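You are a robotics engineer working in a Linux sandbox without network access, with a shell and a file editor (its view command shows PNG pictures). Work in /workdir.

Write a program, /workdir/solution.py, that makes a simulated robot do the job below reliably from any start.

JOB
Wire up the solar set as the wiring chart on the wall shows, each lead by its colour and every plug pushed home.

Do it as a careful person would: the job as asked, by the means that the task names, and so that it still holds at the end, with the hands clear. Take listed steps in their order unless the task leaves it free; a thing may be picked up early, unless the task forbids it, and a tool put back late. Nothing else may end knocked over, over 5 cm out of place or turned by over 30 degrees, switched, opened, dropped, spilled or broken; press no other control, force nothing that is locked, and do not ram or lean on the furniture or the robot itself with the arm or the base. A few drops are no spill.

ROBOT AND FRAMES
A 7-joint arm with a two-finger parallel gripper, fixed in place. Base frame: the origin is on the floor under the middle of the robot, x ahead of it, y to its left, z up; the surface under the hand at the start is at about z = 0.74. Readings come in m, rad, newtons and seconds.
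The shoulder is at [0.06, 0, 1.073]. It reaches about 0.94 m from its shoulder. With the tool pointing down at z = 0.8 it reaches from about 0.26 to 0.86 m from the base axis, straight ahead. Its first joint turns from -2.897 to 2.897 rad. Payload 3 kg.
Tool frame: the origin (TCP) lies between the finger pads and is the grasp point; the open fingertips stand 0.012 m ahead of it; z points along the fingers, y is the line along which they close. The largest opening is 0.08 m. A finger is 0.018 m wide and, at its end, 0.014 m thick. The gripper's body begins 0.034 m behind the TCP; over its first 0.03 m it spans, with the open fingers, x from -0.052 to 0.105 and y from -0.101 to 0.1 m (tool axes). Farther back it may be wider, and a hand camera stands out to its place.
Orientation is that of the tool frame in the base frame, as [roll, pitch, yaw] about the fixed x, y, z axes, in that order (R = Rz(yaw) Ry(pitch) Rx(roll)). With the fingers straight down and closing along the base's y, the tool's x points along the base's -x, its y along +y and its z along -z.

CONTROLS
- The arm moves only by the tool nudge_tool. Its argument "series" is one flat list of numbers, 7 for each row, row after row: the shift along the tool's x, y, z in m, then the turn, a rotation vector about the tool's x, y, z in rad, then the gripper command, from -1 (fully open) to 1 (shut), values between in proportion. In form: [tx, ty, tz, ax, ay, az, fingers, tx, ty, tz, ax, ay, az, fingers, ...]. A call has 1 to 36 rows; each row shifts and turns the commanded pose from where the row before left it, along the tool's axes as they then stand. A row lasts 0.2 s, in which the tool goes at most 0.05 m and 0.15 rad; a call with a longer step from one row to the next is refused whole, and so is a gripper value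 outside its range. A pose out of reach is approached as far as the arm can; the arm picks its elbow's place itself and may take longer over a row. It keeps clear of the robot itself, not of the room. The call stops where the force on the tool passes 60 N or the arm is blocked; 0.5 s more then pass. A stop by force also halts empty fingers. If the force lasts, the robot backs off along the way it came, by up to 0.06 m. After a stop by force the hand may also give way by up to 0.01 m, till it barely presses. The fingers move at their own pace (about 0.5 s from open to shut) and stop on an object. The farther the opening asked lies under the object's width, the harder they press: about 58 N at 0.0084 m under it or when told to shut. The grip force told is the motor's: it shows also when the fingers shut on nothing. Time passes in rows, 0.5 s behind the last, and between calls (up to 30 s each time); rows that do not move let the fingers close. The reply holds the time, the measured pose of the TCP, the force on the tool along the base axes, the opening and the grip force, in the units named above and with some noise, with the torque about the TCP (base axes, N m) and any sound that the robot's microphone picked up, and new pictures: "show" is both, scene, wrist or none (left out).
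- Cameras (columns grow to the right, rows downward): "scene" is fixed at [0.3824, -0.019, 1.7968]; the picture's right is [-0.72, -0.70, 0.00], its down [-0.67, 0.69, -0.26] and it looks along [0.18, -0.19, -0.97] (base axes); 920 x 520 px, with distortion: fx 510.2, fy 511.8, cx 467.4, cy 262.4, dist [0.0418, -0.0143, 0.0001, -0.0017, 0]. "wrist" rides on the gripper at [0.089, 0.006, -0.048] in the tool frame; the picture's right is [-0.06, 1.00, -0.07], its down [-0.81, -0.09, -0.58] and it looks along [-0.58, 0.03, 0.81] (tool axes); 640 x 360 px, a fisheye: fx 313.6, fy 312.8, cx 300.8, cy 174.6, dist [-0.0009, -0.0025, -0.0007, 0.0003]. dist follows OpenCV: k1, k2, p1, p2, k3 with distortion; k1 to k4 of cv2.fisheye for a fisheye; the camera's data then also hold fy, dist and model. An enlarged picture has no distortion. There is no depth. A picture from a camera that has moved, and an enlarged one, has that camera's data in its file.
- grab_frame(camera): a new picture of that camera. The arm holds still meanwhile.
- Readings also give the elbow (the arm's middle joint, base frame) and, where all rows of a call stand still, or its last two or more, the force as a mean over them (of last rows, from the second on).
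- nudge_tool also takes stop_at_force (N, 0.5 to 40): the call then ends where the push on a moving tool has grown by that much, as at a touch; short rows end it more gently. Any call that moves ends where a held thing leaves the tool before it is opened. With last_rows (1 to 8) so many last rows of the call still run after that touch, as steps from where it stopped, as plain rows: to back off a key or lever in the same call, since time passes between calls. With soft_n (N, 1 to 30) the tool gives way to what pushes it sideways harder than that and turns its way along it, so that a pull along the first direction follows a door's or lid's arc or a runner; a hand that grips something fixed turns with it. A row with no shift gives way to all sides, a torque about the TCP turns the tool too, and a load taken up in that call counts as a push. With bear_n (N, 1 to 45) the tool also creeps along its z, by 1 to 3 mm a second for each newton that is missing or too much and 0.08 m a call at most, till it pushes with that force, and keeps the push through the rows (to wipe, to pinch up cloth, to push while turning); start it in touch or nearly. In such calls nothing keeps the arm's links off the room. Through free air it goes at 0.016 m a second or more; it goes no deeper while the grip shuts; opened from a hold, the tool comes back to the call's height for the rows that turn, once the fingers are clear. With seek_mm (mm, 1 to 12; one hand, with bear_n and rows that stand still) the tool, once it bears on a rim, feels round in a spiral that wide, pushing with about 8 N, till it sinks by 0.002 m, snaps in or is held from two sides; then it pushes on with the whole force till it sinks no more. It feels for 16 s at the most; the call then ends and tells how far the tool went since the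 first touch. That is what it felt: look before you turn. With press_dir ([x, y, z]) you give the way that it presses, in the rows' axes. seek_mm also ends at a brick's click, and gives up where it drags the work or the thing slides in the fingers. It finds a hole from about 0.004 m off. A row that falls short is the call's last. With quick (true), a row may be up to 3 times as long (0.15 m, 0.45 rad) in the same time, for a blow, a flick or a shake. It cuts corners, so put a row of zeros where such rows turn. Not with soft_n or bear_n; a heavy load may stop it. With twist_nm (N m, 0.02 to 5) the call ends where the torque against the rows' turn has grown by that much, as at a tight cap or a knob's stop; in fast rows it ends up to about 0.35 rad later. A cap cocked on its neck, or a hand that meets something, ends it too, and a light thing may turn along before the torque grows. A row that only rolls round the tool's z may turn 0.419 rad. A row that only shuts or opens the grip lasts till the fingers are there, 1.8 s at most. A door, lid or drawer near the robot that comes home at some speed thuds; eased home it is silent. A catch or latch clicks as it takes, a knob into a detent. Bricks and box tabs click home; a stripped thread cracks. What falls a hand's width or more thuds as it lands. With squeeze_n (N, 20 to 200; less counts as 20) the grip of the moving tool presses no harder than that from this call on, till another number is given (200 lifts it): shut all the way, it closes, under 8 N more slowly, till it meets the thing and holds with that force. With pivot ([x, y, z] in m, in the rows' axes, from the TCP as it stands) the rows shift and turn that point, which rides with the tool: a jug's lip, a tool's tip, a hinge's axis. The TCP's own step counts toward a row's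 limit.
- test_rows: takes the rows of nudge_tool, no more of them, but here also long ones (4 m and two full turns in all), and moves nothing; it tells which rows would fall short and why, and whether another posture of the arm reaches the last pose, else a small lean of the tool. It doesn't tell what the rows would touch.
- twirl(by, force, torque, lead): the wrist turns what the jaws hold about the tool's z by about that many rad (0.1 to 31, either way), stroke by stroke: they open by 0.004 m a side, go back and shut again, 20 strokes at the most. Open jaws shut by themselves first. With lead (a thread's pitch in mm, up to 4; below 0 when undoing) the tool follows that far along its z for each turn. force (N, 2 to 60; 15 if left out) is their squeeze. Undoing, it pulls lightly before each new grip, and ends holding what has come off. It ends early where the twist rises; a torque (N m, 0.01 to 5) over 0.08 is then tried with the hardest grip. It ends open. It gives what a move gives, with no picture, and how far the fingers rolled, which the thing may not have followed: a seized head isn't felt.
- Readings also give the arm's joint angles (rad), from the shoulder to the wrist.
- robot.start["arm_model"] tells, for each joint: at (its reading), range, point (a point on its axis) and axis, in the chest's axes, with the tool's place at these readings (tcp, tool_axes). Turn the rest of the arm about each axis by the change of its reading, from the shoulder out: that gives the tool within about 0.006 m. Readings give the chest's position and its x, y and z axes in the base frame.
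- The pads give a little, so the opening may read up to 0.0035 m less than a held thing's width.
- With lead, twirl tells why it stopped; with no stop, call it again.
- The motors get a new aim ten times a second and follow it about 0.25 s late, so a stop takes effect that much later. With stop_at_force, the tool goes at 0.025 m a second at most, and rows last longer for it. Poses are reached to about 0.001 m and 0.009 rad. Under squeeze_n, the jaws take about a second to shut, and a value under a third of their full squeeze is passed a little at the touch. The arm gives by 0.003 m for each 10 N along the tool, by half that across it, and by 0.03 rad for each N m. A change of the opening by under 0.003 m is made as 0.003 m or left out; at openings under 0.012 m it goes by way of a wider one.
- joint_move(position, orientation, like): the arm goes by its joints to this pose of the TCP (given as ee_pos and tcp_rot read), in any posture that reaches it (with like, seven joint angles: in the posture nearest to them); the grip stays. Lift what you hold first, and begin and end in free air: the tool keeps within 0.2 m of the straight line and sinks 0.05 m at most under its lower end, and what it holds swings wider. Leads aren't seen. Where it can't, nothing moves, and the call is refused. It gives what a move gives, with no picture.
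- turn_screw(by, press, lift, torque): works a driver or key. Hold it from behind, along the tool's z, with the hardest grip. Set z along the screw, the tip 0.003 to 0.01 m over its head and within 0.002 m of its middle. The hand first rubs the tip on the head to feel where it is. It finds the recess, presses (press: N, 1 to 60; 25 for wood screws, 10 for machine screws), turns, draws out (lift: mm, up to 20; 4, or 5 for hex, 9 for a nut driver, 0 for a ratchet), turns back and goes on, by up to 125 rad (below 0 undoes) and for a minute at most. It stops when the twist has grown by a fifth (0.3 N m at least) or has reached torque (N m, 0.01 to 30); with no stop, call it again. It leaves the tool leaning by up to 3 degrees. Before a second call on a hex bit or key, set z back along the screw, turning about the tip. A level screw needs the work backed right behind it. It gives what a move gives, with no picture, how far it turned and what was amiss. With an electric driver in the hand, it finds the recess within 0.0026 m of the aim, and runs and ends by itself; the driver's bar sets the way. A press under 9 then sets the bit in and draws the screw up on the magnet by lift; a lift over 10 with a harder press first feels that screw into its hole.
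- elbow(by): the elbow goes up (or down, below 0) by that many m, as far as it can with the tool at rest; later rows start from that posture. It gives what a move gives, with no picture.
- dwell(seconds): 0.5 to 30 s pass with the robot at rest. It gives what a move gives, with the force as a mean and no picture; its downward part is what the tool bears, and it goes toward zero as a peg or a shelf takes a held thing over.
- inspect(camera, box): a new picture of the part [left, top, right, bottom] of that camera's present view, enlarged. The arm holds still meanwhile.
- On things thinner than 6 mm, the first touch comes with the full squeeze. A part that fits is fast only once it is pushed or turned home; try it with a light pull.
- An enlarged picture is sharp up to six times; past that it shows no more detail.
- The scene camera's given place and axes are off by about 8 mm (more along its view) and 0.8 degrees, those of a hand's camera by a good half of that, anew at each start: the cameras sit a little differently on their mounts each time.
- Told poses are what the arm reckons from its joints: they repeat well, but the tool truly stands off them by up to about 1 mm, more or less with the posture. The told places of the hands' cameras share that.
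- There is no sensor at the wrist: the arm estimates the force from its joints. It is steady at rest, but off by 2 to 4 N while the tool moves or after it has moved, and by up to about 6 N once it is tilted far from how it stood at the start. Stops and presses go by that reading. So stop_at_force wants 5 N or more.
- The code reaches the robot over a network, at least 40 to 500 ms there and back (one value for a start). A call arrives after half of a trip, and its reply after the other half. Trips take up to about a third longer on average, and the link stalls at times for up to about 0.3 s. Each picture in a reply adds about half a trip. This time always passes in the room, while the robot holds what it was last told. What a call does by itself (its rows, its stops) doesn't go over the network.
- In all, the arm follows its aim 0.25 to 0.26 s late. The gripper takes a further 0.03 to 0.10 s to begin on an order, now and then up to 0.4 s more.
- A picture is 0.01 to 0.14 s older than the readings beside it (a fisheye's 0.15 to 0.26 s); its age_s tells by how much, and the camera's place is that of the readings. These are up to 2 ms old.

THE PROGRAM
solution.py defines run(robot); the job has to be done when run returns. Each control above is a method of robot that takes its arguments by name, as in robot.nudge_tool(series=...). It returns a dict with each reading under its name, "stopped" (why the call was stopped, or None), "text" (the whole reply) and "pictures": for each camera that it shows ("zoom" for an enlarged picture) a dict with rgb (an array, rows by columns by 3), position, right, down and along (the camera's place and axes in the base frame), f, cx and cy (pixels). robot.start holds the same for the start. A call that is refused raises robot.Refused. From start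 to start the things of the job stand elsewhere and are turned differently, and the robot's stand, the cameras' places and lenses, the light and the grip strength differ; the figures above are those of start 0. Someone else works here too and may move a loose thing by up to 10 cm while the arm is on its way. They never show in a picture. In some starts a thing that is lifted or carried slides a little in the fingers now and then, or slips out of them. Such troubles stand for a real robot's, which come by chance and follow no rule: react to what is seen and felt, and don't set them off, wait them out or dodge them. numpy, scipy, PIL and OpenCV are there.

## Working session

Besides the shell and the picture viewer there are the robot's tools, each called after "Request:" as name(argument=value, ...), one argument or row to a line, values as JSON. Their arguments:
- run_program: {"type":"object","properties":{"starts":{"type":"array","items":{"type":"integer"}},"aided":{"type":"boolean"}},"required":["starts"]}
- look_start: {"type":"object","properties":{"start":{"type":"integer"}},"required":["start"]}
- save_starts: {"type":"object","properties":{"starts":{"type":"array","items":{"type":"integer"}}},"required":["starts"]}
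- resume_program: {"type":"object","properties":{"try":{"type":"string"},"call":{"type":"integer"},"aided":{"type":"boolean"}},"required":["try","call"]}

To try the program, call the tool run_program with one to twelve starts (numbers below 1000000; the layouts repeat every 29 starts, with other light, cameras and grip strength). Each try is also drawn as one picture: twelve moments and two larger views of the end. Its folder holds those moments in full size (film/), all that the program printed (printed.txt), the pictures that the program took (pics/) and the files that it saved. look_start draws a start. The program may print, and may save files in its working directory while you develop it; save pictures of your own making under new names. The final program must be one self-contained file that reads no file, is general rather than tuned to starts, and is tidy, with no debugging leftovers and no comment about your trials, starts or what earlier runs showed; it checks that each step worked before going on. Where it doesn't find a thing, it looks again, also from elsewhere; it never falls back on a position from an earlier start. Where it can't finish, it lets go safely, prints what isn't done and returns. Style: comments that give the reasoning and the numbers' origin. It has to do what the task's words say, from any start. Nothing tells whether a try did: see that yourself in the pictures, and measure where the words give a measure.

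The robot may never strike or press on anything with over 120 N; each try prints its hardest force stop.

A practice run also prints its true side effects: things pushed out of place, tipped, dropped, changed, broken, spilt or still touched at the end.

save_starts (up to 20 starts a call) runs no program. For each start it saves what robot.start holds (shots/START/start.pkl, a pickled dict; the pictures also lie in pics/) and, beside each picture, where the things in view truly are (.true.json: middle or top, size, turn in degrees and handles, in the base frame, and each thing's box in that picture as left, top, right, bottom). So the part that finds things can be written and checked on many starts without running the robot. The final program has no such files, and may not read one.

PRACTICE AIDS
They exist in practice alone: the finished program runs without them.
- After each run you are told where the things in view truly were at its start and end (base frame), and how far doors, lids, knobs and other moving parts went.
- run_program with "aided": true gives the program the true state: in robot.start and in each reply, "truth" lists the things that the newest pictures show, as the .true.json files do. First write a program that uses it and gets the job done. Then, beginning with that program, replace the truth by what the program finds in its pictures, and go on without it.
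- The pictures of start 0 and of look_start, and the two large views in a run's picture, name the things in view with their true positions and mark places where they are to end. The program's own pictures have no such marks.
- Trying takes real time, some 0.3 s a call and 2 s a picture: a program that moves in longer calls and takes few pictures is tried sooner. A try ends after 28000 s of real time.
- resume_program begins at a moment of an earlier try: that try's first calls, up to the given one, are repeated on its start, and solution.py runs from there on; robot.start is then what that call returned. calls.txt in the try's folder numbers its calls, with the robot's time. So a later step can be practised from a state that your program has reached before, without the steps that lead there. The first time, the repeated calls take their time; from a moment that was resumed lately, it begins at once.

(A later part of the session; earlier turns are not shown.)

```bash
cd /workdir/dev; sed -n 1,330p src/60_job.py
```

```text
# ---------------------------------------------------------------- the job

# At this tilt the block on the hand's front stays behind the plug's face and the camera above the bench.
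TILT = 28 * DEG
GRIP_BACK = 0.029  # from the plug's face back to the TCP
GRIP_HEIGHT = 0.017  # of the TCP, with the fingertips just above the bench
CARRY_HEIGHT = 0.08  # the fingertips pass over the plugs in their sockets and the cords that hang from them
TRAVEL_HEIGHT = 0.3  # the hand passes over all devices
LOOK_DOWN = attitude(0, -15 * DEG)  # brings the bench under the camera into its picture
PAD_GIVE = 0.0013  # by this the opening reads less than a held plug's width
PINCH = 0.003  # the opening that holds a cord without wedging it into the pads
SNAG_FORCE = 12  # three times the force estimate's error in motion
FULL_PUSH = 45  # the tightest fits take 42 N
ARM_GIVE = 0.0003  # m for each N


def at_height(pose, height):
    return np.r_[pose[0][:2], height], pose[1]


class Job:
    """Looks, does one step and looks again, so that whatever slipped or was moved is seen anew."""

    def __init__(self, hand):
        self.hand = hand
        self.find_bench()
        self.sockets, self.size = survey(hand)
        self.wiring = read_chart(hand)
        trace("sockets", self.sockets.T * 1000, self.wiring, "frame", hand.origin, hand.frame[:2, 0])  #DEV
        self.home = set()  # sockets whose plug was pushed home and has stayed there
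        self.filled = {}  # socket: colour of the plug seen in it
        self.ends = {}  # colour: its loose ends, from left to right
        self.failures = []  # (colour, place) of grips that came to nothing
        self.cleared = Counter()  # socket: how often plugs were moved out of the way for it
        self.plan = self.room = None

    def find_bench(self):
        hand = self.hand
        view = hand.view(hand.robot.start["pictures"]["scene"], on_wrist=False)
        hand.go(at_height(hand.aim, max(hand.place[2], 1.14)))  # 0.4 m above the work
        for aside in (0, 0.25, -0.5, 0):  # the arm may hide the bench from the scene camera
            score, origin, heading = spot_bench(view, 0.74)
            if score > 1.2:
                hand.shift_frame(origin, heading)
                return self.withdraw()
            hand.nudge(aside * LEFT)
            view = hand.look("scene")
        raise Setback("the solar set was not found")

    def rise(self):
        """Takes the empty hand up and away from the devices, feeling for a cord that has caught on it."""
        hand = self.hand
        for gap in (PINCH, 2 * OPEN, PINCH):
            if hand.place[2] > TRAVEL_HEIGHT - 0.01:
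                return
            risen = at_height(hand.aim, max(hand.place[2], 0.12))
            # Close to the shoulder the wrist runs out of bend, unless the hand leans anew as it rises.
            tops = [(np.array([min(hand.place[0], -0.12), hand.place[1], TRAVEL_HEIGHT]), hand.axes @ turn(lean * DEG * LEFT))
                    for lean in (0, -20, 20)]
            hand.move(risen, next((top for top in tops if hand.can_follow(risen, top)), tops[0]), stop_at_force=SNAG_FORCE)
            if not hand.reading["stopped"]:
                return
            trace("  CAUGHT", hand.place, hand.force)  #DEV
            keep("caught", view=hand.look())  #DEV
            hand.move(at_height(risen, CARRY_HEIGHT), stop_at_force=SNAG_FORCE)
            hand.set_gap(gap)  # a slack cord slips off a moving finger
        raise Setback("the hand is caught in a cord")

    def withdraw(self, aside=0.0):
        """Takes the empty hand to where it overlooks the bench."""
        hand = self.hand
        self.rise()
        lookout = np.array([-0.25, aside, 0.42]), LOOK_DOWN
        if not hand.swing_to(*lookout):
            hand.move(lookout, speed=0.1)
        hand.rest()

    # ------------------------------------------------------------ looking

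    def overlook(self, aside):
        self.withdraw(aside)
        views = [self.hand.zoom(np.array([[-0.34, y, 0], [0.03, y, 0], [-0.2, y + 0.18, 0], [-0.2, y - 0.18, 0]]))
                 for y in (0.31, 0, -0.31)]
        self.plan = Plan(views, self.size, (-0.35, -BENCH_SIDE), (0.04, BENCH_SIDE), 0.001)
        self.filled = {n: colour for n, socket in enumerate(self.sockets) if (colour := self.plan.socket_colour(socket))}
        self.ends = {colour: self.loose_ends(colour) for colour in COLOURS}
        self.room = Room(self.sockets, self.size, self.filled)
        n = keep("over", views=views, size=self.size, S=self.sockets, home=self.home, failures=self.failures, cleared=self.cleared, origin=self.hand.origin, frame=self.hand.frame, mount=self.hand.mount_error)  #DEV
        trace(f"\n== k{n} t={self.hand.reading['time_s']:.0f}", "".join((self.filled[i][0].upper() if i in self.home else self.filled[i][0]) if i in self.filled else "?" if i in self.home else "." for i in range(8)), "out", [round(float(self.plan.sticks_out(c, self.sockets[i])) * 1000) for i, c in self.filled.items()], " ".join(c[0] + "(%d,%d" % tuple(p.place[:2] * 1000) + (")" if p.heading is None else ",%d,%.2f)" % (p.heading / DEG, p.misfit)) for c, v in self.ends.items() for p in v))  #DEV

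    def anchors(self, colour):
        """The middles of a lead's plugs that are in sockets."""
        return [self.sockets[n] - PLUG_LENGTH / 2 * AHEAD for n, seen in self.filled.items() if seen == colour]

    def loose_ends(self, colour):
        fixed = [self.plan.onto_map(anchor) for anchor in self.anchors(colour)]
        count = len(self.open_sockets(colour))
        if count == 0:
            return []
        ends = [plug for plug in self.plan.plugs(colour)
                if all(np.linalg.norm(plug.place - place) > 0.015 for place in fixed)][:count]
        if len(ends) < count:
            line = self.plan.cord(colour, next(iter(fixed + [end.place for end in ends]), None))
            if line is not None:
                ends += [End(line[-1]), End(line[0])][:count - len(ends)]
        # Left and right are told 0.06 m behind the plugs, as these may lie crossed.
        return sorted(ends, key=lambda end: 0.06 * np.sin(end.heading or 0) - end.place[1])

    def open_sockets(self, colour):
        return [n for n in self.wiring[colour] if n not in self.filled]

    def close_up(self, spot):
        """A fine map round a spot, from as nearly overhead as the wall allows."""
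        hand = self.hand
        shoulder = (hand.kinematics.points[0] - hand.origin) @ hand.frame
        reach = np.array([min(spot[0] + 0.07, -0.08), np.clip(spot[1], -0.33, 0.33)]) - shoulder[:2]
        reach *= min(1, 0.69 / np.linalg.norm(reach))  # farther out the elbow is nearly straight
        hand.go((np.r_[shoulder[:2] + reach, TRAVEL_HEIGHT], attitude(0, -8 * DEG)))
        hand.rest()
        view = hand.zoom(spot + 0.06 * np.array([AHEAD, -AHEAD, LEFT, -LEFT]))
        keep("close", view=view, size=self.size, spot=spot)  #DEV
        return Plan([view], self.size, spot - 0.06, spot + 0.06, 0.0005)

    # ------------------------------------------------------------ planning a plug's way to its socket

    def failed_at(self, colour, place):
        return sum(c == colour and np.linalg.norm((p - place)[:2]) < 0.015 for c, p in self.failures)

    def fingers_fit(self, plan, colour, pose, spare, span=0.023):
        """Whether the open fingers come down on bare bench, with no other lead between them."""
        place, axes = pose
        tip = np.r_[(place + 0.01 * axes[:, 2])[:2], CORD_WIDTH]
        along, across = np.mgrid[-1:1:13j, -1:1:37j] * np.reshape([0.007 + spare, span + spare], (2, 1, 1))
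        points = tip + along[..., None] * np.cross(axes[:, 1], UP) + across[..., None] * axes[:, 1]
        return not any(plan.read(mask, points[abs(across) > OPEN / 2 + 0.002] if other == colour else points).any()
                       for other, mask in plan.masks.items())

    def grip_on(self, plug):
        place = plug.place + (self.size * PLUG_LENGTH / 2 - GRIP_BACK) * level(plug.heading)
        return at_height((place, attitude(plug.heading, TILT)), GRIP_HEIGHT)

    def cornered(self, end, spare=0.005):
        """Whether a plug is hidden, or lies where the hand has no room or reach to take it for plugging in."""
        return end.heading is None or not (self.room.allows(self.grip_on(end), spare=spare)
                                           and self.hand.reaches(*self.grip_on(end)))

    def home_pose(self, number, roll, back=0.0, above=0.011):
        """The hand's pose with its plug so far back from home. The TCP is so far above the
        plug's axis, and may be rolled about it, as the pin is round."""
        return self.sockets[number] + above * turn(roll * AHEAD) @ UP - (GRIP_BACK + back) * AHEAD, attitude(0, TILT, roll)

    def roll_for(self, number):
        """The least roll with which the arm can push into a socket."""
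        for roll in np.array([0, -12, 12, -24, 24]) * DEG:
            if self.hand.reaches(*self.home_pose(number, roll, -0.02)):
                return roll
        return 0.0

    def route(self, plan, colour, plug, number, spare):
        """Clear poses from the grip on a plug to just before a socket, or None."""
        if self.cornered(plug, spare) or not self.fingers_fit(plan, colour, grip := self.grip_on(plug), spare):
            return None
        roll = self.roll_for(number)
        # On a long way the lead is dragged along, which is done well away from the other plugs.
        far = abs(plug.place[1] - self.sockets[number, 1]) > 0.2
        for back in (0.13, 0.17) if far else (0.05, 0.1, 0.15):
            poses = [grip, at_height(grip, CARRY_HEIGHT), at_height(self.home_pose(number, roll, back), CARRY_HEIGHT),
                     self.home_pose(number, roll, 0.02)]
            if self.room.allows(*poses, spare=spare):
                return poses
        return None

    # ------------------------------------------------------------ planning a tug

    def free_space(self, colour, points):
        """How far the points are from the other leads."""
        others = np.any([mask for other, mask in self.plan.masks.items() if other != colour], 0)
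        return self.plan.read(ndimage.distance_transform_edt(~others), points) * self.plan.step

    def shade(self, number, points):
        """How deep the points lie in the area that a socket's cord will bar to the fingers: 0.04 m round
        the 0.15 m for which it hangs in the air. Between sockets close together it never comes down."""
        pair = self.sockets[next(pair for pair in self.wiring.values() if number in pair), 1]
        span = pair if np.ptp(pair) < 0.2 else self.sockets[[number], 1]
        return 0.04 - np.hypot(np.maximum(abs(points[..., 1] - span.mean()) - np.ptp(span) / 2, 0),
                               np.maximum(-0.15 - points[..., 0], 0))

    def tug_goals(self, colour, end, number, line, index, avoid):
        """Where the cord's point of that index had best be drawn, the best first: places, each with
        the plug as it will lie then. The shade of the sockets to avoid is no place for it."""
        spot, length = line[index], CORD_STEP * index
        stiff = end.heading is not None and length < 0.06  # so short an end turns with the hand
        x, y, heading = (axis.ravel() for axis in np.meshgrid(
            np.arange(-0.23, -0.09, 0.015), np.arange(-0.36, 0.37, 0.01), np.array([-70, -35, 0, 35, 70]) * DEG if stiff else 0))
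        goals = np.c_[x, y, np.full_like(x, spot[2])]
        if not stiff:  # a longer one trails behind
            heading = np.arctan2(*(line[0] - goals).T[1::-1])
        pointing = np.c_[np.cos(heading), np.sin(heading), 0 * x]
        plugs = goals + length * pointing
        drawn = np.linalg.norm(plugs - line[0], axis=1) if stiff else np.linalg.norm(line[0] - goals, axis=1) - length
        way = np.linalg.norm(goals - spot, axis=1)

        # Drawn far by its middle, a lead folds up; and one that is plugged in must keep some slack.
        allowed = (drawn > 0.02) & (way < (0.25 if stiff else 0.17))
        for anchor in self.anchors(colour):
            allowed &= np.linalg.norm(goals - anchor, axis=1) < CORD_STEP * (len(line) - index) - 0.05

        # The merit is in metres. The plug should come to lie mid-bench with room for both fingers, ...
        aside = np.cross(pointing, UP)
        needed = np.array([plugs + 0.01 * pointing, *(plugs - 0.01 * pointing + side * aside for side in (-0.018, 0.018))])
        merit = 6 * np.minimum(self.free_space(colour, needed).min(0), 0.025)
        merit -= 3 * np.maximum(abs(plugs[:, :2] - [-0.16, 0]) - [0.06, 0.33], 0).sum(1)
        merit -= 5 * np.max([0 * x, *(self.shade(n, plugs) + 0.015 for n in avoid)], 0)
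        # ... after a short tug, towards its socket, that really moves it; a hidden one may be far in.
        merit += 2 * np.minimum(drawn, 0.12 if end.heading is None else 0.04)
        merit -= 0.5 * way + 0.2 * abs(plugs[:, 1] - self.sockets[number, 1])
        # Its cord should bend little, stay on the bench and make no loop round the other end.
        merit += 0.03 * (pointing * (AHEAD + unit(goals - line[min(index + 25, len(line) - 1)]))).sum(1)
        merit -= 2 * np.maximum(BENCH_FRONT - (goals - 0.06 * pointing)[:, 0], 0)
        side = 1 if number == self.wiring[colour][0] else -1
        merit -= 2 * np.clip(0.08 - side * (plugs[:, 1] - line[-1, 1]), 0, 0.1)
        return [(goals[n], End(plugs[n], heading[n])) for n in np.argsort(-merit) if allowed[n]][:20]

    def tug_grips(self, colour, end, line):
        """The grips on a lead that there is room for, from its end on: index along the line, where
        the end points once the pads have aligned it, the hand's heading and tilt, and its pose."""
        near, far = range(1, min(12, len(line) - 3), 2), range(13, len(line) - 3, 2)
        # A plug's body is three cords tall, so for that the fingers may stand on other cords.
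        on_cords = [] if end.heading is None else [(1, OPEN / 2), (0, OPEN / 2)]
        for index, span in [(n, 0.023) for n in near] + on_cords + [(n, 0.023) for n in far]:
            spot = line[index]
            if spot[0] < BENCH_FRONT + 0.004 or self.failed_at(colour, spot) > (index < 3):
                continue
            on_body = end.heading is not None and index < 3
            outward = end.heading if on_body else np.arctan2(*(line[max(index - 2, 0)] - line[index + 2])[1::-1])
            for skew, tilt in itertools.product(np.array([0, 180, 25, -25, 205, 155]) * DEG, (10 * DEG, TILT)):
                heading = wrap(outward + skew)
                grip = at_height((spot - 0.004 * level(heading), attitude(heading, tilt)), GRIP_HEIGHT)
                if (abs(heading) < 125 * DEG and self.fingers_fit(self.plan, colour, grip, 0.004, span)
                        and self.room.allows(grip, spare=0.007) and self.hand.reaches(*grip)):
                    yield index, heading + np.pi * (np.cos(skew) < 0), heading, tilt, grip

    def tug_route(self, colour, end, number, avoid):
        """Poses that draw an end into the open, or None."""
        others = [*map(self.plan.onto_map, self.anchors(colour)), *(e.place for e in self.ends[colour] if e is not end)]
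        line = self.plan.cord(colour, end.place, next(iter(others), None))
        if line is None:
            return None
        for index, outward, heading, tilt, grip in self.tug_grips(colour, end, line):
            limit = (100 if index < 12 else 35) * DEG  # a long end would be slung round
            for place, plug in self.tug_goals(colour, end, number, line, index, avoid):
                swing = np.clip(wrap(plug.heading - outward), -limit, limit)
                goal = at_height((place, attitude(heading + swing, tilt)), GRIP_HEIGHT)
                poses = [grip, at_height(grip, CARRY_HEIGHT), at_height(goal, CARRY_HEIGHT), goal]
                if abs(heading + swing) < 125 * DEG and self.room.allows(*poses) and self.hand.reaches(*goal):
                    trace("tug", colour, "end", line[0, :2].round(3), "index", index, "spot", line[index, :2].round(3), "goal", place[:2], (np.array([outward, heading, tilt, swing]) / DEG).round(), "avoid", avoid)  #DEV
                    return poses
        return None

    # ------------------------------------------------------------ choosing the next step

    def pairings(self, colour):
        """Which ends may go to which sockets now. Left goes to left, and neither end is taken
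        past the other, since that would twist the lead into a loop."""
        pairs = list(zip(self.ends[colour], self.open_sockets(colour)))
        if len(pairs) < 2:
            return pairs
        (left, left_socket), (right, right_socket) = pairs
        room = self.sockets[left_socket, 1] - right.place[1], left.place[1] - self.sockets[right_socket, 1]
        return [pair for pair, apart in zip(pairs, room) if apart >= min(0.07, max(room))]

    def cost(self, colour, end, number):
        """Leads that lie by their sockets come first, and one that is begun is finished. Those that
        cross over are laid on top, but their cornered plugs are got out while all still lies flat."""
        way = abs(end.place[1] - self.sockets[number, 1])
        if len(self.ends[colour]) == 2:
            way += -0.5 if way > 0.2 and not self.filled and self.cornered(end) else 0.3
        return way + 0.05 * sum(c == colour for c, _ in self.failures)

    def next_step(self):
        """The best thing to do now: the lead's colour, where it is taken, and the action. Or None."""
        for number, colour in self.filled.items():
            if number not in self.home and self.failed_at(colour, self.sockets[number]) < 3:
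                return colour, self.sockets[number], partial(self.press, colour, number)
        order = sorted(((colour, *pair) for colour in COLOURS for pair in self.pairings(colour)),
                       key=lambda task: self.cost(*task))

        def tug_step(rank):
            colour = order[rank][0]
            poses = self.tug_route(*order[rank], avoid=[n for other, _, n in order[:rank] if other != colour])
            return poses and (colour, poses[0][0], partial(self.tug, poses))

        for rank, (colour, end, number) in enumerate(order):
            if self.failed_at(colour, end.place) or not self.route(self.plan, colour, end, number, spare=0.005):
                if step := tug_step(rank):
                    return step
                continue
            for later in range(rank + 1, len(order)):  # a plug that this cord would cover is moved away first
                other, other_end, _ = order[later]
                if (other != colour and self.cleared[number] < 2 and self.shade(number, other_end.place) > 0
                        and (step := tug_step(later))):
                    self.cleared[number] += 1
                    trace("clear")  #DEV
                    return step
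            return colour, end.place, partial(self.plug_in, colour, end, number)
        return None

    # ------------------------------------------------------------ acting

    def come_down(self, poses):
        """Brings the open hand to just above the first pose, in a posture that gets through all of them."""
        hand = self.hand
        hand.gap = OPEN
        place, axes = poses[0]
        above = [at_height(poses[0], height) for height in (0.24, place[2] + 0.085, place[2] + 0.03)]
        perch = np.array([-0.2, 0.7 * place[1], 0.38]), axes
        for swing in (None, 0, 1, -1):
            if swing is not None:
                trace("swing", swing)  #DEV
                hand.move((perch[0], hand.aim[1]))
                hand.swing_to(*perch, swing)
            if self.room.allows(hand.aim, *above) and hand.can_follow(*above, *poses):
                hand.go(*above[:2], speed=0.15)
                return hand.go(above[2], speed=0.05)
        raise Setback("the arm cannot follow the way")

    def touch_down(self, grip, spare):
        """Feels for the bench with the fingertips and lifts them just clear. They may stand higher by the spare."""
```

```bash
cd /workdir/dev; sed -n 331,700p src/60_job.py; cat build.sh rep.py t6.py summ.py seq.py util.py
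```

```text
        hand = self.hand
        if hand.move(at_height(grip, GRIP_HEIGHT + 0.003), speed=0.015, stop_at_force=7):
            hand.move(at_height(grip, GRIP_HEIGHT - 0.008), speed=0.004, stop_at_force=6)
        if hand.place[2] > GRIP_HEIGHT + spare:
            raise Setback("the hand came down on something")
        hand.nudge(0.0008 * UP)

    def tug(self, poses):
        hand = self.hand
        self.come_down(poses)
        self.touch_down(poses[0], spare=0.007)
        hand.set_gap(PINCH)
        trace("  tug grip", hand.place, hand.opening, hand.reading["grip_force"])  #DEV
        hand.go(*poses[1:3], stop_at_force=SNAG_FORCE)
        trace("  tug end", hand.opening, hand.reading["grip_force"])  #DEV
        self.let_go()

    def plug_in(self, colour, end, number):
        hand = self.hand
        trace("plug_in", colour, end.place[:2], round(end.heading / DEG), "->", number)  #DEV
        plan = self.close_up(end.place)
        plugs = [plug for plug in plan.plugs(colour) if np.linalg.norm(plug.place - end.place) < 0.025]
        poses = plugs and self.route(plan, colour, plugs[0], number, spare=0.002)
        trace("  close", [((p.place - end.place)[:2].round(4) * 1000, round((p.heading - end.heading) / DEG), round(float(p.misfit), 2)) for p in plugs])  #DEV
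        if not poses:
            raise Setback("seen from close by, the plug cannot be taken")
        roll = self.roll_for(number)
        self.come_down([*poses, self.home_pose(number, roll, -0.015)])
        self.touch_down(poses[0], spare=0.003)
        hand.set_gap(0)
        back = (poses[0][0] - hand.place) @ level(plugs[0].heading)
        above = hand.place[2] - (hand.opening + PAD_GIVE) / 2  # a square body is as tall as it is wide
        trace("  grip", ((hand.place - poses[0][0]) * 1000).round(1), "open", round((hand.opening - self.size * PLUG_WIDTH) * 1000, 1), "roll", round(roll / DEG), hand.reading["joint angles"])  #DEV
        self.check_grip()
        hand.go(*poses[1:3], self.home_pose(number, roll, 0.02, above), stop_at_force=SNAG_FORCE)
        self.check_grip()
        self.held()  #DEV
        self.insert(colour, number, *self.home_pose(number, roll, back, above))

    def held(self):  #DEV
        hand = self.hand  #DEV
        keep("held", view=hand.zoom(hand.place + np.array([[0, .025, .015], [0, -.025, -.035]]) @ attitude(0, TILT) @ hand.axes.T), place=hand.place, axes=hand.axes, size=self.size)  #DEV

    def check_grip(self):
        # A body that its cord has rolled onto an edge is up to a fifth wider.
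        if not 0.88 < (self.hand.opening + PAD_GIVE) / (self.size * PLUG_WIDTH) < 1.25:
            raise Setback("the fingers do not hold the plug's body")

    def push(self, home):
        """Pushes the held plug in steps of about 7 N, till it snaps home or gets no farther. The arm
        also gives sideways under the load, which would jam the pin, so the aim yields to that force.
        False if the pin has only met the socket's rim."""
        hand = self.hand
        if hand.heard not in ("", "snap"): trace("  HEARD", hand.heard)  #DEV
        hand.heard = ""
        step = 0.002 * AHEAD
        unloaded = hand.lean(step * (hand.place[0] < home[0] - PIN_LENGTH))
        depths, full = [], 0
        log = []  #DEV
        while len(depths) < 30 and full < 3 and "snap" not in hand.heard:
            force = hand.lean(step) - unloaded
            load, sideways, depth = -force[0], force * [0, 1, 1], hand.place[0] - home[0]
            log.append("%.1f:%d/%d" % (depth * 1000, load, np.linalg.norm(sideways)))  #DEV
            if depth > 0.006:  # the plug slides in the fingers
                break
            if load > 5 or depths:
                depths.append(depth)
                full += load > FULL_PUSH
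                if load > 22 and depth < -0.55 * PIN_LENGTH and depth - depths[0] < 0.001:
                    trace("    push rim", ((hand.place - home) * 1000).round(1), *log)  #DEV
                    return False
                step = ARM_GIVE * sideways + AHEAD * (0 if load > FULL_PUSH else 0.002 if np.linalg.norm(sideways) < 3 else 0.0007)
        trace("    push", hand.heard or "stuck", max(int(x.split(":")[1].split("/")[0]) for x in log), ((hand.place - home) * 1000).round(1), *log)  #DEV
        return True

    def insert(self, colour, number, home, axes):
        hand = self.hand
        # The socket's mouth takes the pin from 1.6 mm off, so seven aims cover 3 mm all round.
        ring = [0.0022 * turn(angle * DEG * AHEAD) @ UP for angle in (180, 0, 120, 300, 240, 60)]
        for offset in (0 * UP, *ring):
            hand.go((home + offset - (PIN_LENGTH + 0.006) * AHEAD, axes), speed=0.01)
            hand.settle()
            if self.push(home):
                break
            hand.move((hand.place - 0.005 * AHEAD, axes), speed=0.015)
        if "snap" in hand.heard:
            return self.leave_home(number)
        self.take_back(colour, home)

    def press(self, colour, number):
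        """Takes hold of a plug that sticks in its socket but is not known to be home, and pushes it."""
        hand = self.hand
        trace("press", number)  #DEV
        home, axes = self.home_pose(number, self.roll_for(number))
        grip = home - np.clip(self.plan.sticks_out(colour, self.sockets[number]), 0, PIN_LENGTH) * AHEAD, axes
        self.come_down([grip, (home + 0.015 * AHEAD, axes)])
        hand.go(grip, speed=0.015, stop_at_force=7)
        hand.settle()
        hand.set_gap(0)
        self.check_grip()
        self.push(home)
        if "snap" in hand.heard:
            return self.leave_home(number)
        self.take_back(colour, home)

    def leave_home(self, number):
        """Takes the push off before the fingers open, so that the hand does not spring forward."""
        hand = self.hand
        hand.move((hand.place, hand.aim[1]), speed=0.02)
        hand.set_gap(OPEN)
        self.home.add(number)

    def take_back(self, colour, home):
        """Brings a plug that will not go home over a free spot. Set down, it lies level for a new grip."""
        hand = self.hand
        hand.move((hand.place, hand.aim[1]), (np.r_[home[0] - 0.035, hand.place[1:]], hand.aim[1]), speed=0.01)
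        spots = np.array([[x, home[1] + y, 0] for x in (-0.11, -0.14, -0.17) for y in (0, 0.03, -0.03)])
        spot = spots[np.minimum(self.free_space(colour, spots + 0.01 * AHEAD), 0.04).argmax()]
        hand.move(at_height((spot, attitude(0, TILT)), CARRY_HEIGHT), stop_at_force=SNAG_FORCE)
        raise Setback("the plug did not go home")

    def let_go(self):
        """Sets down whatever is held."""
        hand = self.hand
        if hand.gap < OPEN and hand.opening > 0.0005:
            while not self.room.allows(at_height(hand.aim, GRIP_HEIGHT), spare=0) and hand.place[0] > -0.2:
                if not hand.nudge(-0.02 * AHEAD, stop_at_force=SNAG_FORCE):
                    break
            hand.move(at_height(hand.aim, GRIP_HEIGHT + 0.002), speed=0.02, stop_at_force=6)
        hand.set_gap(OPEN)

    def work(self):
        for _ in range(45):  # three times the steps that the job takes
            step = None
            for aside in (0, 0.15, -0.15):  # what is missed from one place is looked for from others
                self.overlook(aside)
                if aside < 0:
                    self.home &= set(self.filled)
                if self.home <= set(self.filled) and (len(self.home) == len(self.sockets) or (step := self.next_step())):
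                    break
            if step is None:
                return
            colour, place, action = step
            try:
                action()
            except Setback as setback:
                trace("  SETBACK", setback, self.hand.place, self.hand.force, self.hand.opening)  #DEV
                self.failures.append((colour, place))
                self.let_go()
            if self.hand.heard not in ("", "snap"): trace("  HEARD", self.hand.heard); self.hand.heard = ""  #DEV
        self.overlook(0)


def run(robot):
    job = Job(Hand(robot))
    job.work()
    print("home", len(job.home), "fails", len(job.failures))
cd /workdir/dev && cat src/*.py > ../solution.py && python3 -m py_compile ../solution.py && wc -l ../solution.py
class F:
    def __init__(s,f): s.f='/workdir/dev/src/'+f; s.s=open(s.f).read()
    def __enter__(s): return s
    def __exit__(s,t,*a):
        if t is None: open(s.f,'w').write(s.s)
    def rep(s,a,b):
        assert s.s.count(a)==1,(s.s.count(a),a)
        s.s=s.s.replace(a,b)
    def cut(s,a,b,new):
        assert s.s.count(a)==1,(s.s.count(a),a)
        i=s.s.index(a); j=s.s.index(b,i) if b else len(s.s); s.s=s.s[:i]+new+s.s[j:]
from util import *
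import time,types
m=load_src()
def mkjob(k,s):
    st=pickle.load(open(f'../shots/{s%29}/start.pkl','rb'))
    h=m.Hand(types.SimpleNamespace(start=st)); h.origin,h.frame=k['origin'],k['frame']
    j=object.__new__(m.Job); j.hand=h; j.sockets=k['S']; j.size=k['size']; j.wiring={'yellow': [0, 2], 'green': [4, 6], 'red': [5, 7], 'white': [1, 3]}
    j.home=k.get('home',set()); j.failures=k.get('failures',[]); j.withdraw=lambda a:0; j.cleared=k.get('cleared',m.Counter())
    it=iter(k['views']); h.zoom=lambda p:next(it)
    j.overlook(0); return j
if __name__=='__main__':
  import seq
  ims=[]
  for a in sys.argv[1:]:
    r,n=a.split(':'); k=loadk(m,f'../runs/{r}/k{int(n):03d}_over.pkl')
    j=mkjob(k,int(r.split('start')[1]))
    t=time.time(); st=j.next_step(); print('   ->',a,st and (st[0],st[2].func.__name__,st[2].args[-1] if len(st[2].args)>1 else ''),round(time.time()-t,1))
    im=label(seq.mosaic(k),a[9:]); px=lambda p:(int((0.5-p[1])/0.0022),int((0.08-p[0])/0.0022))
    if st:
        cv2.circle(im,px(st[1]),6,(255,0,255),1)
        if st[2].func.__name__=='tug':
            P=st[2].args[0]; cv2.arrowedLine(im,px(P[0][0]),px(P[-1][0]),(0,0,255),1)
            for p,R in (P[0],P[-1]): cv2.line(im,px(p+R[:,1]*.026),px(p-R[:,1]*.026),(0,0,0),1)
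    ims.append(im)
  show(ims,4)
import sys,glob,re
for d in sorted(glob.glob(f'/workdir/runs/{sys.argv[1]}*'),key=lambda d:int(d.split('start')[1])):
    try: L=open(d+'/trace.txt').read().split('\n')
    except: print(d,'no trace'); continue
    o=[];last='';k=''
    for l in L:
        if l.startswith('=='): last=l; k=l.split()[1]
        elif l.startswith('plug_in'): o.append(l.split()[1][0]+l.split()[-1])
        elif l.startswith('tug'): o.append('T'+l.split()[1][0]+l.split('index')[1].split()[0])
        elif l.startswith('press'): o.append('P'+l.split()[1])
        elif l.startswith('    push'):
            w=l.split(); o[-1]+='o' if w[1]=='rim' else "'"+w[2] if 'snap' in w[1] else '!'+w[2]
        elif 'SETBACK' in l: o[-1]+='<'+k+' '+l.split('[')[0][10:].strip()[-22:]+'>'
        elif 'HEARD' in l: o[-1]+='{'+l[8:]+'}'
        elif l.startswith('move:') and o: o[-1]+='(OOR)' if 'reach' in l else '(STOP '+k+')'
        elif l.startswith('clear'): o[-1]='C'+o[-1][1:]
        elif 'CAUGHT' in l: o[-1]+='(CAUGHT '+k+')'
        elif l.startswith('swing'): o[-1]+='~'
    print(d.split('start')[1],' '.join(last.split()[2:4]),last[last.find('['):last.find(']')+1],'\n     ',' '.join(o))
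from util import *
m=load_src()
def mosaic(k,step=0.0022):
    x,y=np.meshgrid(np.arange(0.08,-0.35,-step),np.arange(0.5,-0.5,-step),indexing='ij')
    g=np.dstack([x,y,0*x+0.006])
    for v in k['views']: v.rgb=cv2.GaussianBlur(v.rgb,(0,0),step/0.002)
    c=np.array([v.colours(g) for v in k['views']]); w=np.array([v.margin(g) for v in k['views']])
    for i in range(len(c)): c[i]*=135/np.median(c[i][(w[i]>0)&(x<0)&(x>-.26)&(abs(y)<.45)],0)
    return np.take_along_axis(c,w.argmax(0)[None,...,None],0)[0]
if __name__=='__main__':
    ims=[]
    for r in sys.argv[1:]:
        r,*sl=r.split(':'); sl=slice(*[int(x) if x else None for x in sl]) if sl else slice(None)
        for f in sorted(glob.glob(f'../runs/{r}/k*_over.pkl'))[sl]:
            ims.append(label(mosaic(loadk(m,f)),f.split('/')[2][9:]+' '+os.path.basename(f)[:4]))
    show(ims,4)
import json,glob,pickle,sys,os
import numpy as np, cv2
np.set_printoptions(precision=4,suppress=True,linewidth=170)
def loadp(f):
    f=f.replace('.png','').replace('.json','')
    p=json.load(open(f+'.json')); p['rgb']=cv2.imread(f+'.png')[:,:,::-1].copy(); return p
def load_src(upto='99'):
    import types
    m=types.ModuleType('sol'); sys.modules['sol']=m
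    src=''.join(open(f).read() for f in sorted(glob.glob('/workdir/dev/src/*.py')) if os.path.basename(f)<upto)
    open('/tmp/sol_cat.py','w').write(src)
    exec(compile(src,'/tmp/sol_cat.py','exec'),m.__dict__); m.trace=print; m.keep=lambda *a,**k:0
    return m
def unpack(m,v):
    if isinstance(v,list): return [unpack(m,x) for x in v]
    if isinstance(v,tuple) and len(v)==2 and isinstance(v[0],str) and isinstance(v[1],dict):
        o=object.__new__(getattr(m,v[0])); o.__dict__.update(v[1])
        if v[0]=='View': o.rgb=cv2.imdecode(o.rgb,1).astype(np.float32)
        return o
    return v
def loadk(m,f): return {k:unpack(m,v) for k,v in pickle.load(open(f,'rb')).items()}
def tile(ims,cols):
    h=max(i.shape[0] for i in ims); w=max(i.shape[1] for i in ims)
    ims=[np.pad(i,((0,h-i.shape[0]),(0,w-i.shape[1]),(0,0))) for i in ims]
    while len(ims)%cols: ims.append(np.zeros_like(ims[0]))
    return np.vstack([np.hstack(ims[i:i+cols]) for i in range(0,len(ims),cols)])
def show(ims,cols=1,f='/workdir/tmp/m.jpg'):
    cv2.imwrite(f,np.clip(tile(ims,cols),0,255).astype(np.uint8)[:,:,::-1],[1,90])
def label(im,t):
    im=np.ascontiguousarray(np.clip(im,0,255).astype(np.uint8)); cv2.putText(im,t,(4,16),0,.55,(0,255,255),1); return im
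RGB=dict(yellow=(255,255,0),green=(0,255,0),red=(255,0,0),white=(0,200,255))
def draw_plan(m,P,plugs={},cords={},zoom=1,masks=True):
    im=np.clip(P.relative*130,0,255).astype(np.uint8)
    im[~P.seen]//=2
    im=cv2.resize(im,None,fx=zoom,fy=zoom,interpolation=cv2.INTER_LINEAR)
    px=lambda p:tuple(int(round(v)) for v in (((p-P.grid[0,0])[1::-1]/P.step+.5)*zoom-.5))
    if masks:
        for c,k in P.masks.items():
            k=cv2.resize(k.astype(np.uint8),im.shape[1::-1],interpolation=cv2.INTER_NEAREST)
            cv2.drawContours(im,cv2.findContours(k,cv2.RETR_LIST,cv2.CHAIN_APPROX_NONE)[0],-1,RGB[c],1)
    for c,L in cords.items():
        if L is not None:
            for p in L: cv2.circle(im,px(p),1,(0,0,0),-1)
    for c,pl in plugs.items():
        for p in pl:
            cv2.line(im,px(p.middle),px(p.middle+m.level(p.heading)*.035),(255,0,255),1); cv2.circle(im,px(p.middle),2,(0,0,255),-1)
    return np.ascontiguousarray(im[::-1,::-1])
```

```bash
cd /workdir/dev; python3 summ.py 019; python3 seq.py 019_start57
```

```text
1 t=963 YWYWGRGR [-1, 5, 1, 4, -1, 1, 0, 1] 
      r7'15 Cw1 r5'14 Cg1 y2'14 Ty1~~~<k22  cannot follow the way> Ty1~~~<k23  cannot follow the way> Ty5 y0'14 Cg1 Cw1 w1'15 w3'14 g6(OOR)<k36 a pose is out of reach>(OOR) g6'14 Tg9 g4'15
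2 t=1001 YWYWGRGR [1, 3, 2, 3, 1, 2, 0, 0] 
      r7'7 Cw1 r5'5 y2'4 y0'5 Cg1 Cw1 g6'10 g4!46<k29 e plug did not go home> g4'10 w1(OOR)<k35 a pose is out of reach>(OOR) P1<k38 t hold the plug's body> P1<k39 t hold the plug's body> P1<k40 t hold the plug's body> Tw9 w1'5 w3'7
3 t=814 YWYWGRGR [-1, 3, 0, 5, 0, 0, 0, -1] 
      Tg3 y0'13 Cr3 y2'14 r7'14 r5'16 Cw1 Cg1 w1'11 w3'10 g6~~~<k33  cannot follow the way> Tg1 g6'5 Tg9 g4'17
4 t=1100 YWYWGRGR [0, 3, 0, 3, -1, 0, 0, 1] 
      y0(OOR)<k11 came down on something> r5'19 Tr13 r7'21 Ty1 y0'25 Cg3 y2'20 g6'44 Tg11 Tg9 Tg1 Tg5 g4'19 w1'16 Tw9 Tw1 Tw1 w3!48<k44 e plug did not go home> w3'22
5 t=772 YWYWGRGR [0, 5, 0, 4, -1, -1, -1, 0] 
      r7'13 Cw1 r5'14 Cg1 y2'13 y0'12 Cg1 Cw1 w1'13 Tw9 w3'13 g6'12 Tg11 g4'11
6 t=1032 YWYWGRGR [-1, -2, 0, 1, 0, 0, -1, -1] 
      Tw1 y0'24 y2'21 r5'29 Tr21 Tr1 Tr1 r7!51<k24 e plug did not go home> r7'23 Tg7 Cw1 g6'24 Tg1 g4'17 w1'31 Tw11 w3'35
40 t=888 YWYWGRGR [0, -2, 1, -1, 0, 1, -1, -1] 
      Tw1 Tg1 r7'28 Tr1 r5'21 y2'18 Ty17 y0'37 Cg1 Cw1 w1'29 Tw1 Tw1 w3'33 g6'26 Tg17 g4'31
44 t=794 YWYWGRGR [-1, 3, 1, 4, 1, 2, -1, -1] 
      Tg5 y0'26 y2'20 Cw1 r5'15 Tr21 r7'16 Cg1 w1'25 Tw11 w3'17 g6'21 Tg9 g4'22
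45 t=836 YWYWGRGR [0, -1, 1, 0, 1, 2, 0, 1] 
      r5'9 Tr9 r7'11 y2'9 Ty1 y0'6 Tg3 Cw1 g6'15 Tg1 g4'8 w1'11 Tw9 w3'10
47 t=1736 YWYWGRGR [0, 6, 3, 6, 1, 1, 0, 1] 
      r7'12 Tr1 r5'10 Ty7 Ty9 Ty11 Tw1 Cg1 Ty17 Ty9(STOP k24) Ty17 Ty7 g6'12 Tg21 Cw19 Tg1 Cw9 g4'17 w3'12 Tw1 w1'15 Ty11 Ty1 y0<k46  along as the tool got> y2'11 Ty1 Ty1 Ty13 Ty1 Ty1 Ty1 Ty1 Ty9 Ty1 y0'16
52 t=975 YWYWGRGR [-1, -2, 1, -2, 0, -1, -1, -1] 
      Tg13 Tg1 y2'12 Ty17 y0'14 r5'9 Tr9 r7'30 Cw1 g6'24 Tg1 g4'18 w1'15 Tw9 Tw1 w3'17
57 t=775 Y.Y.GRGR [0, 0, 0, 0, 0, 0] 
      Tw5 y0'27 Cg1 y2'25 Tr51 Tr7 r5'27 Tr13 g6'30 Tg9 g4'23 Tr0 r7'24
```

View /workdir/tmp/m.jpg

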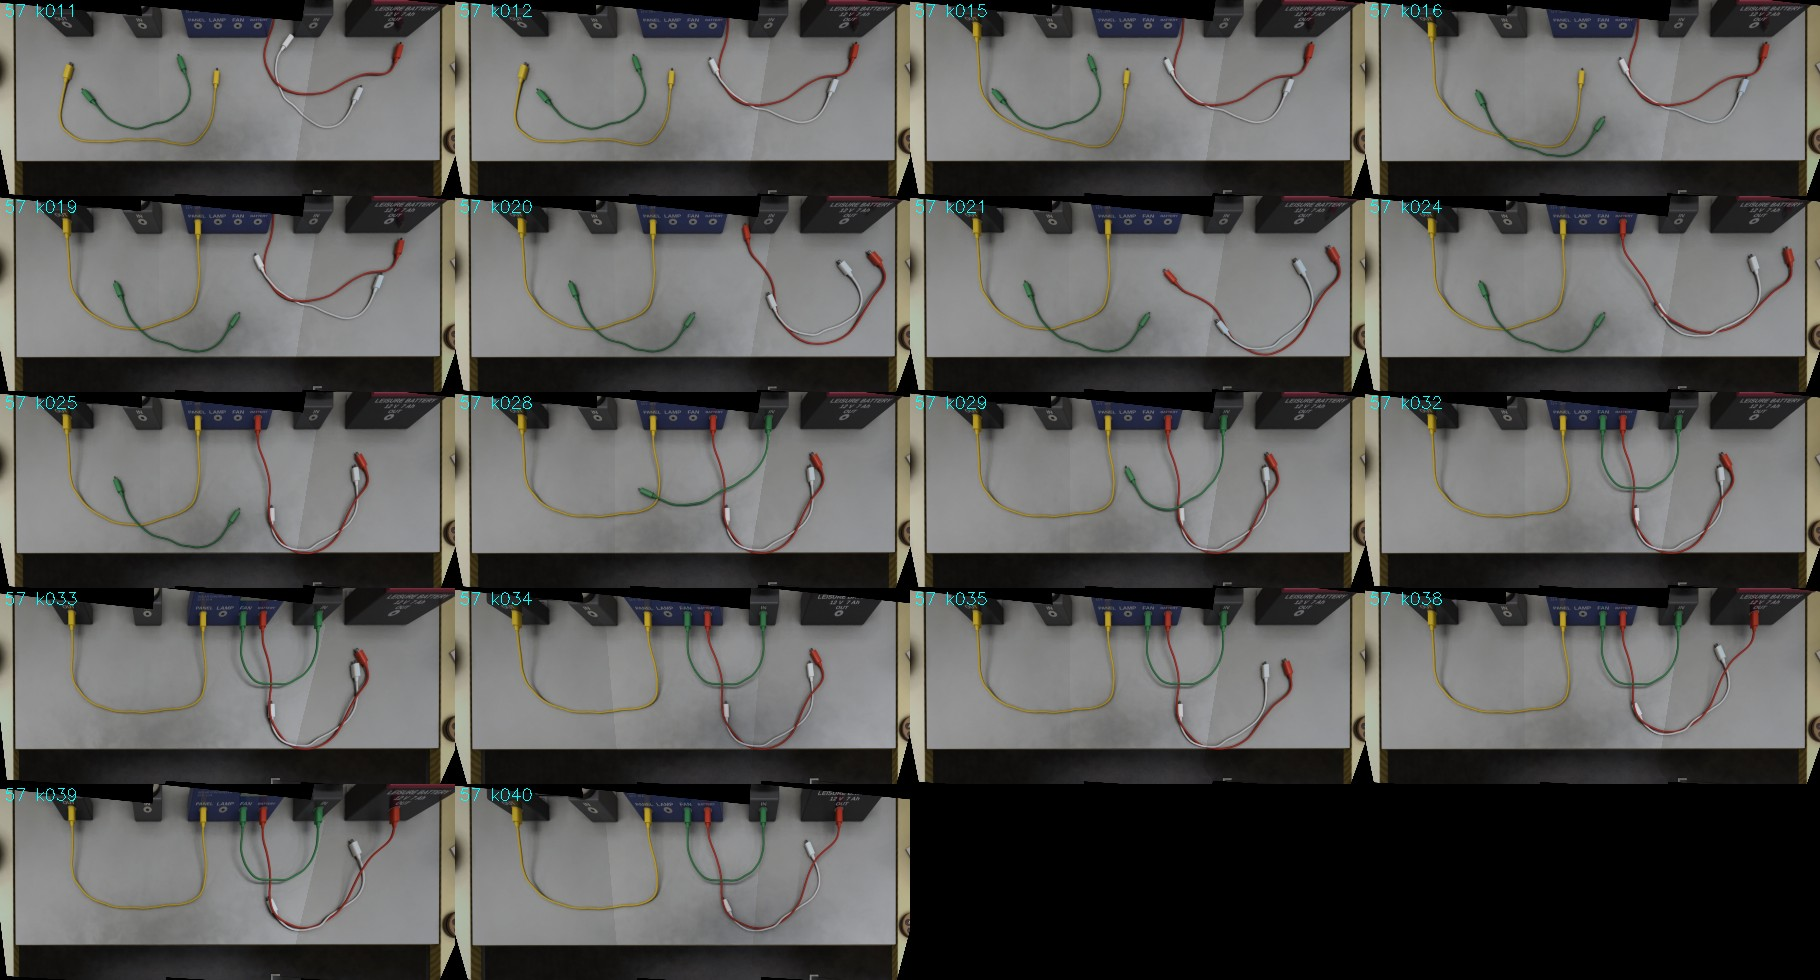

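```bash
cd /workdir/dev; python3 seq.py 019_start47:0:14 019_start47:22:36; grep -h "  grip" ../runs/019*/trace.txt | awk '{gsub(/[\[\]]/," "); print $4}' | sort -n | awk '{a[NR]=$1} END{print a[1],a[int(NR*.1)],a[int(NR/2)],a[int(NR*.9)],a[NR]}'
```

```text
-1.9 -1.5 -0.9 0.2 1.
```

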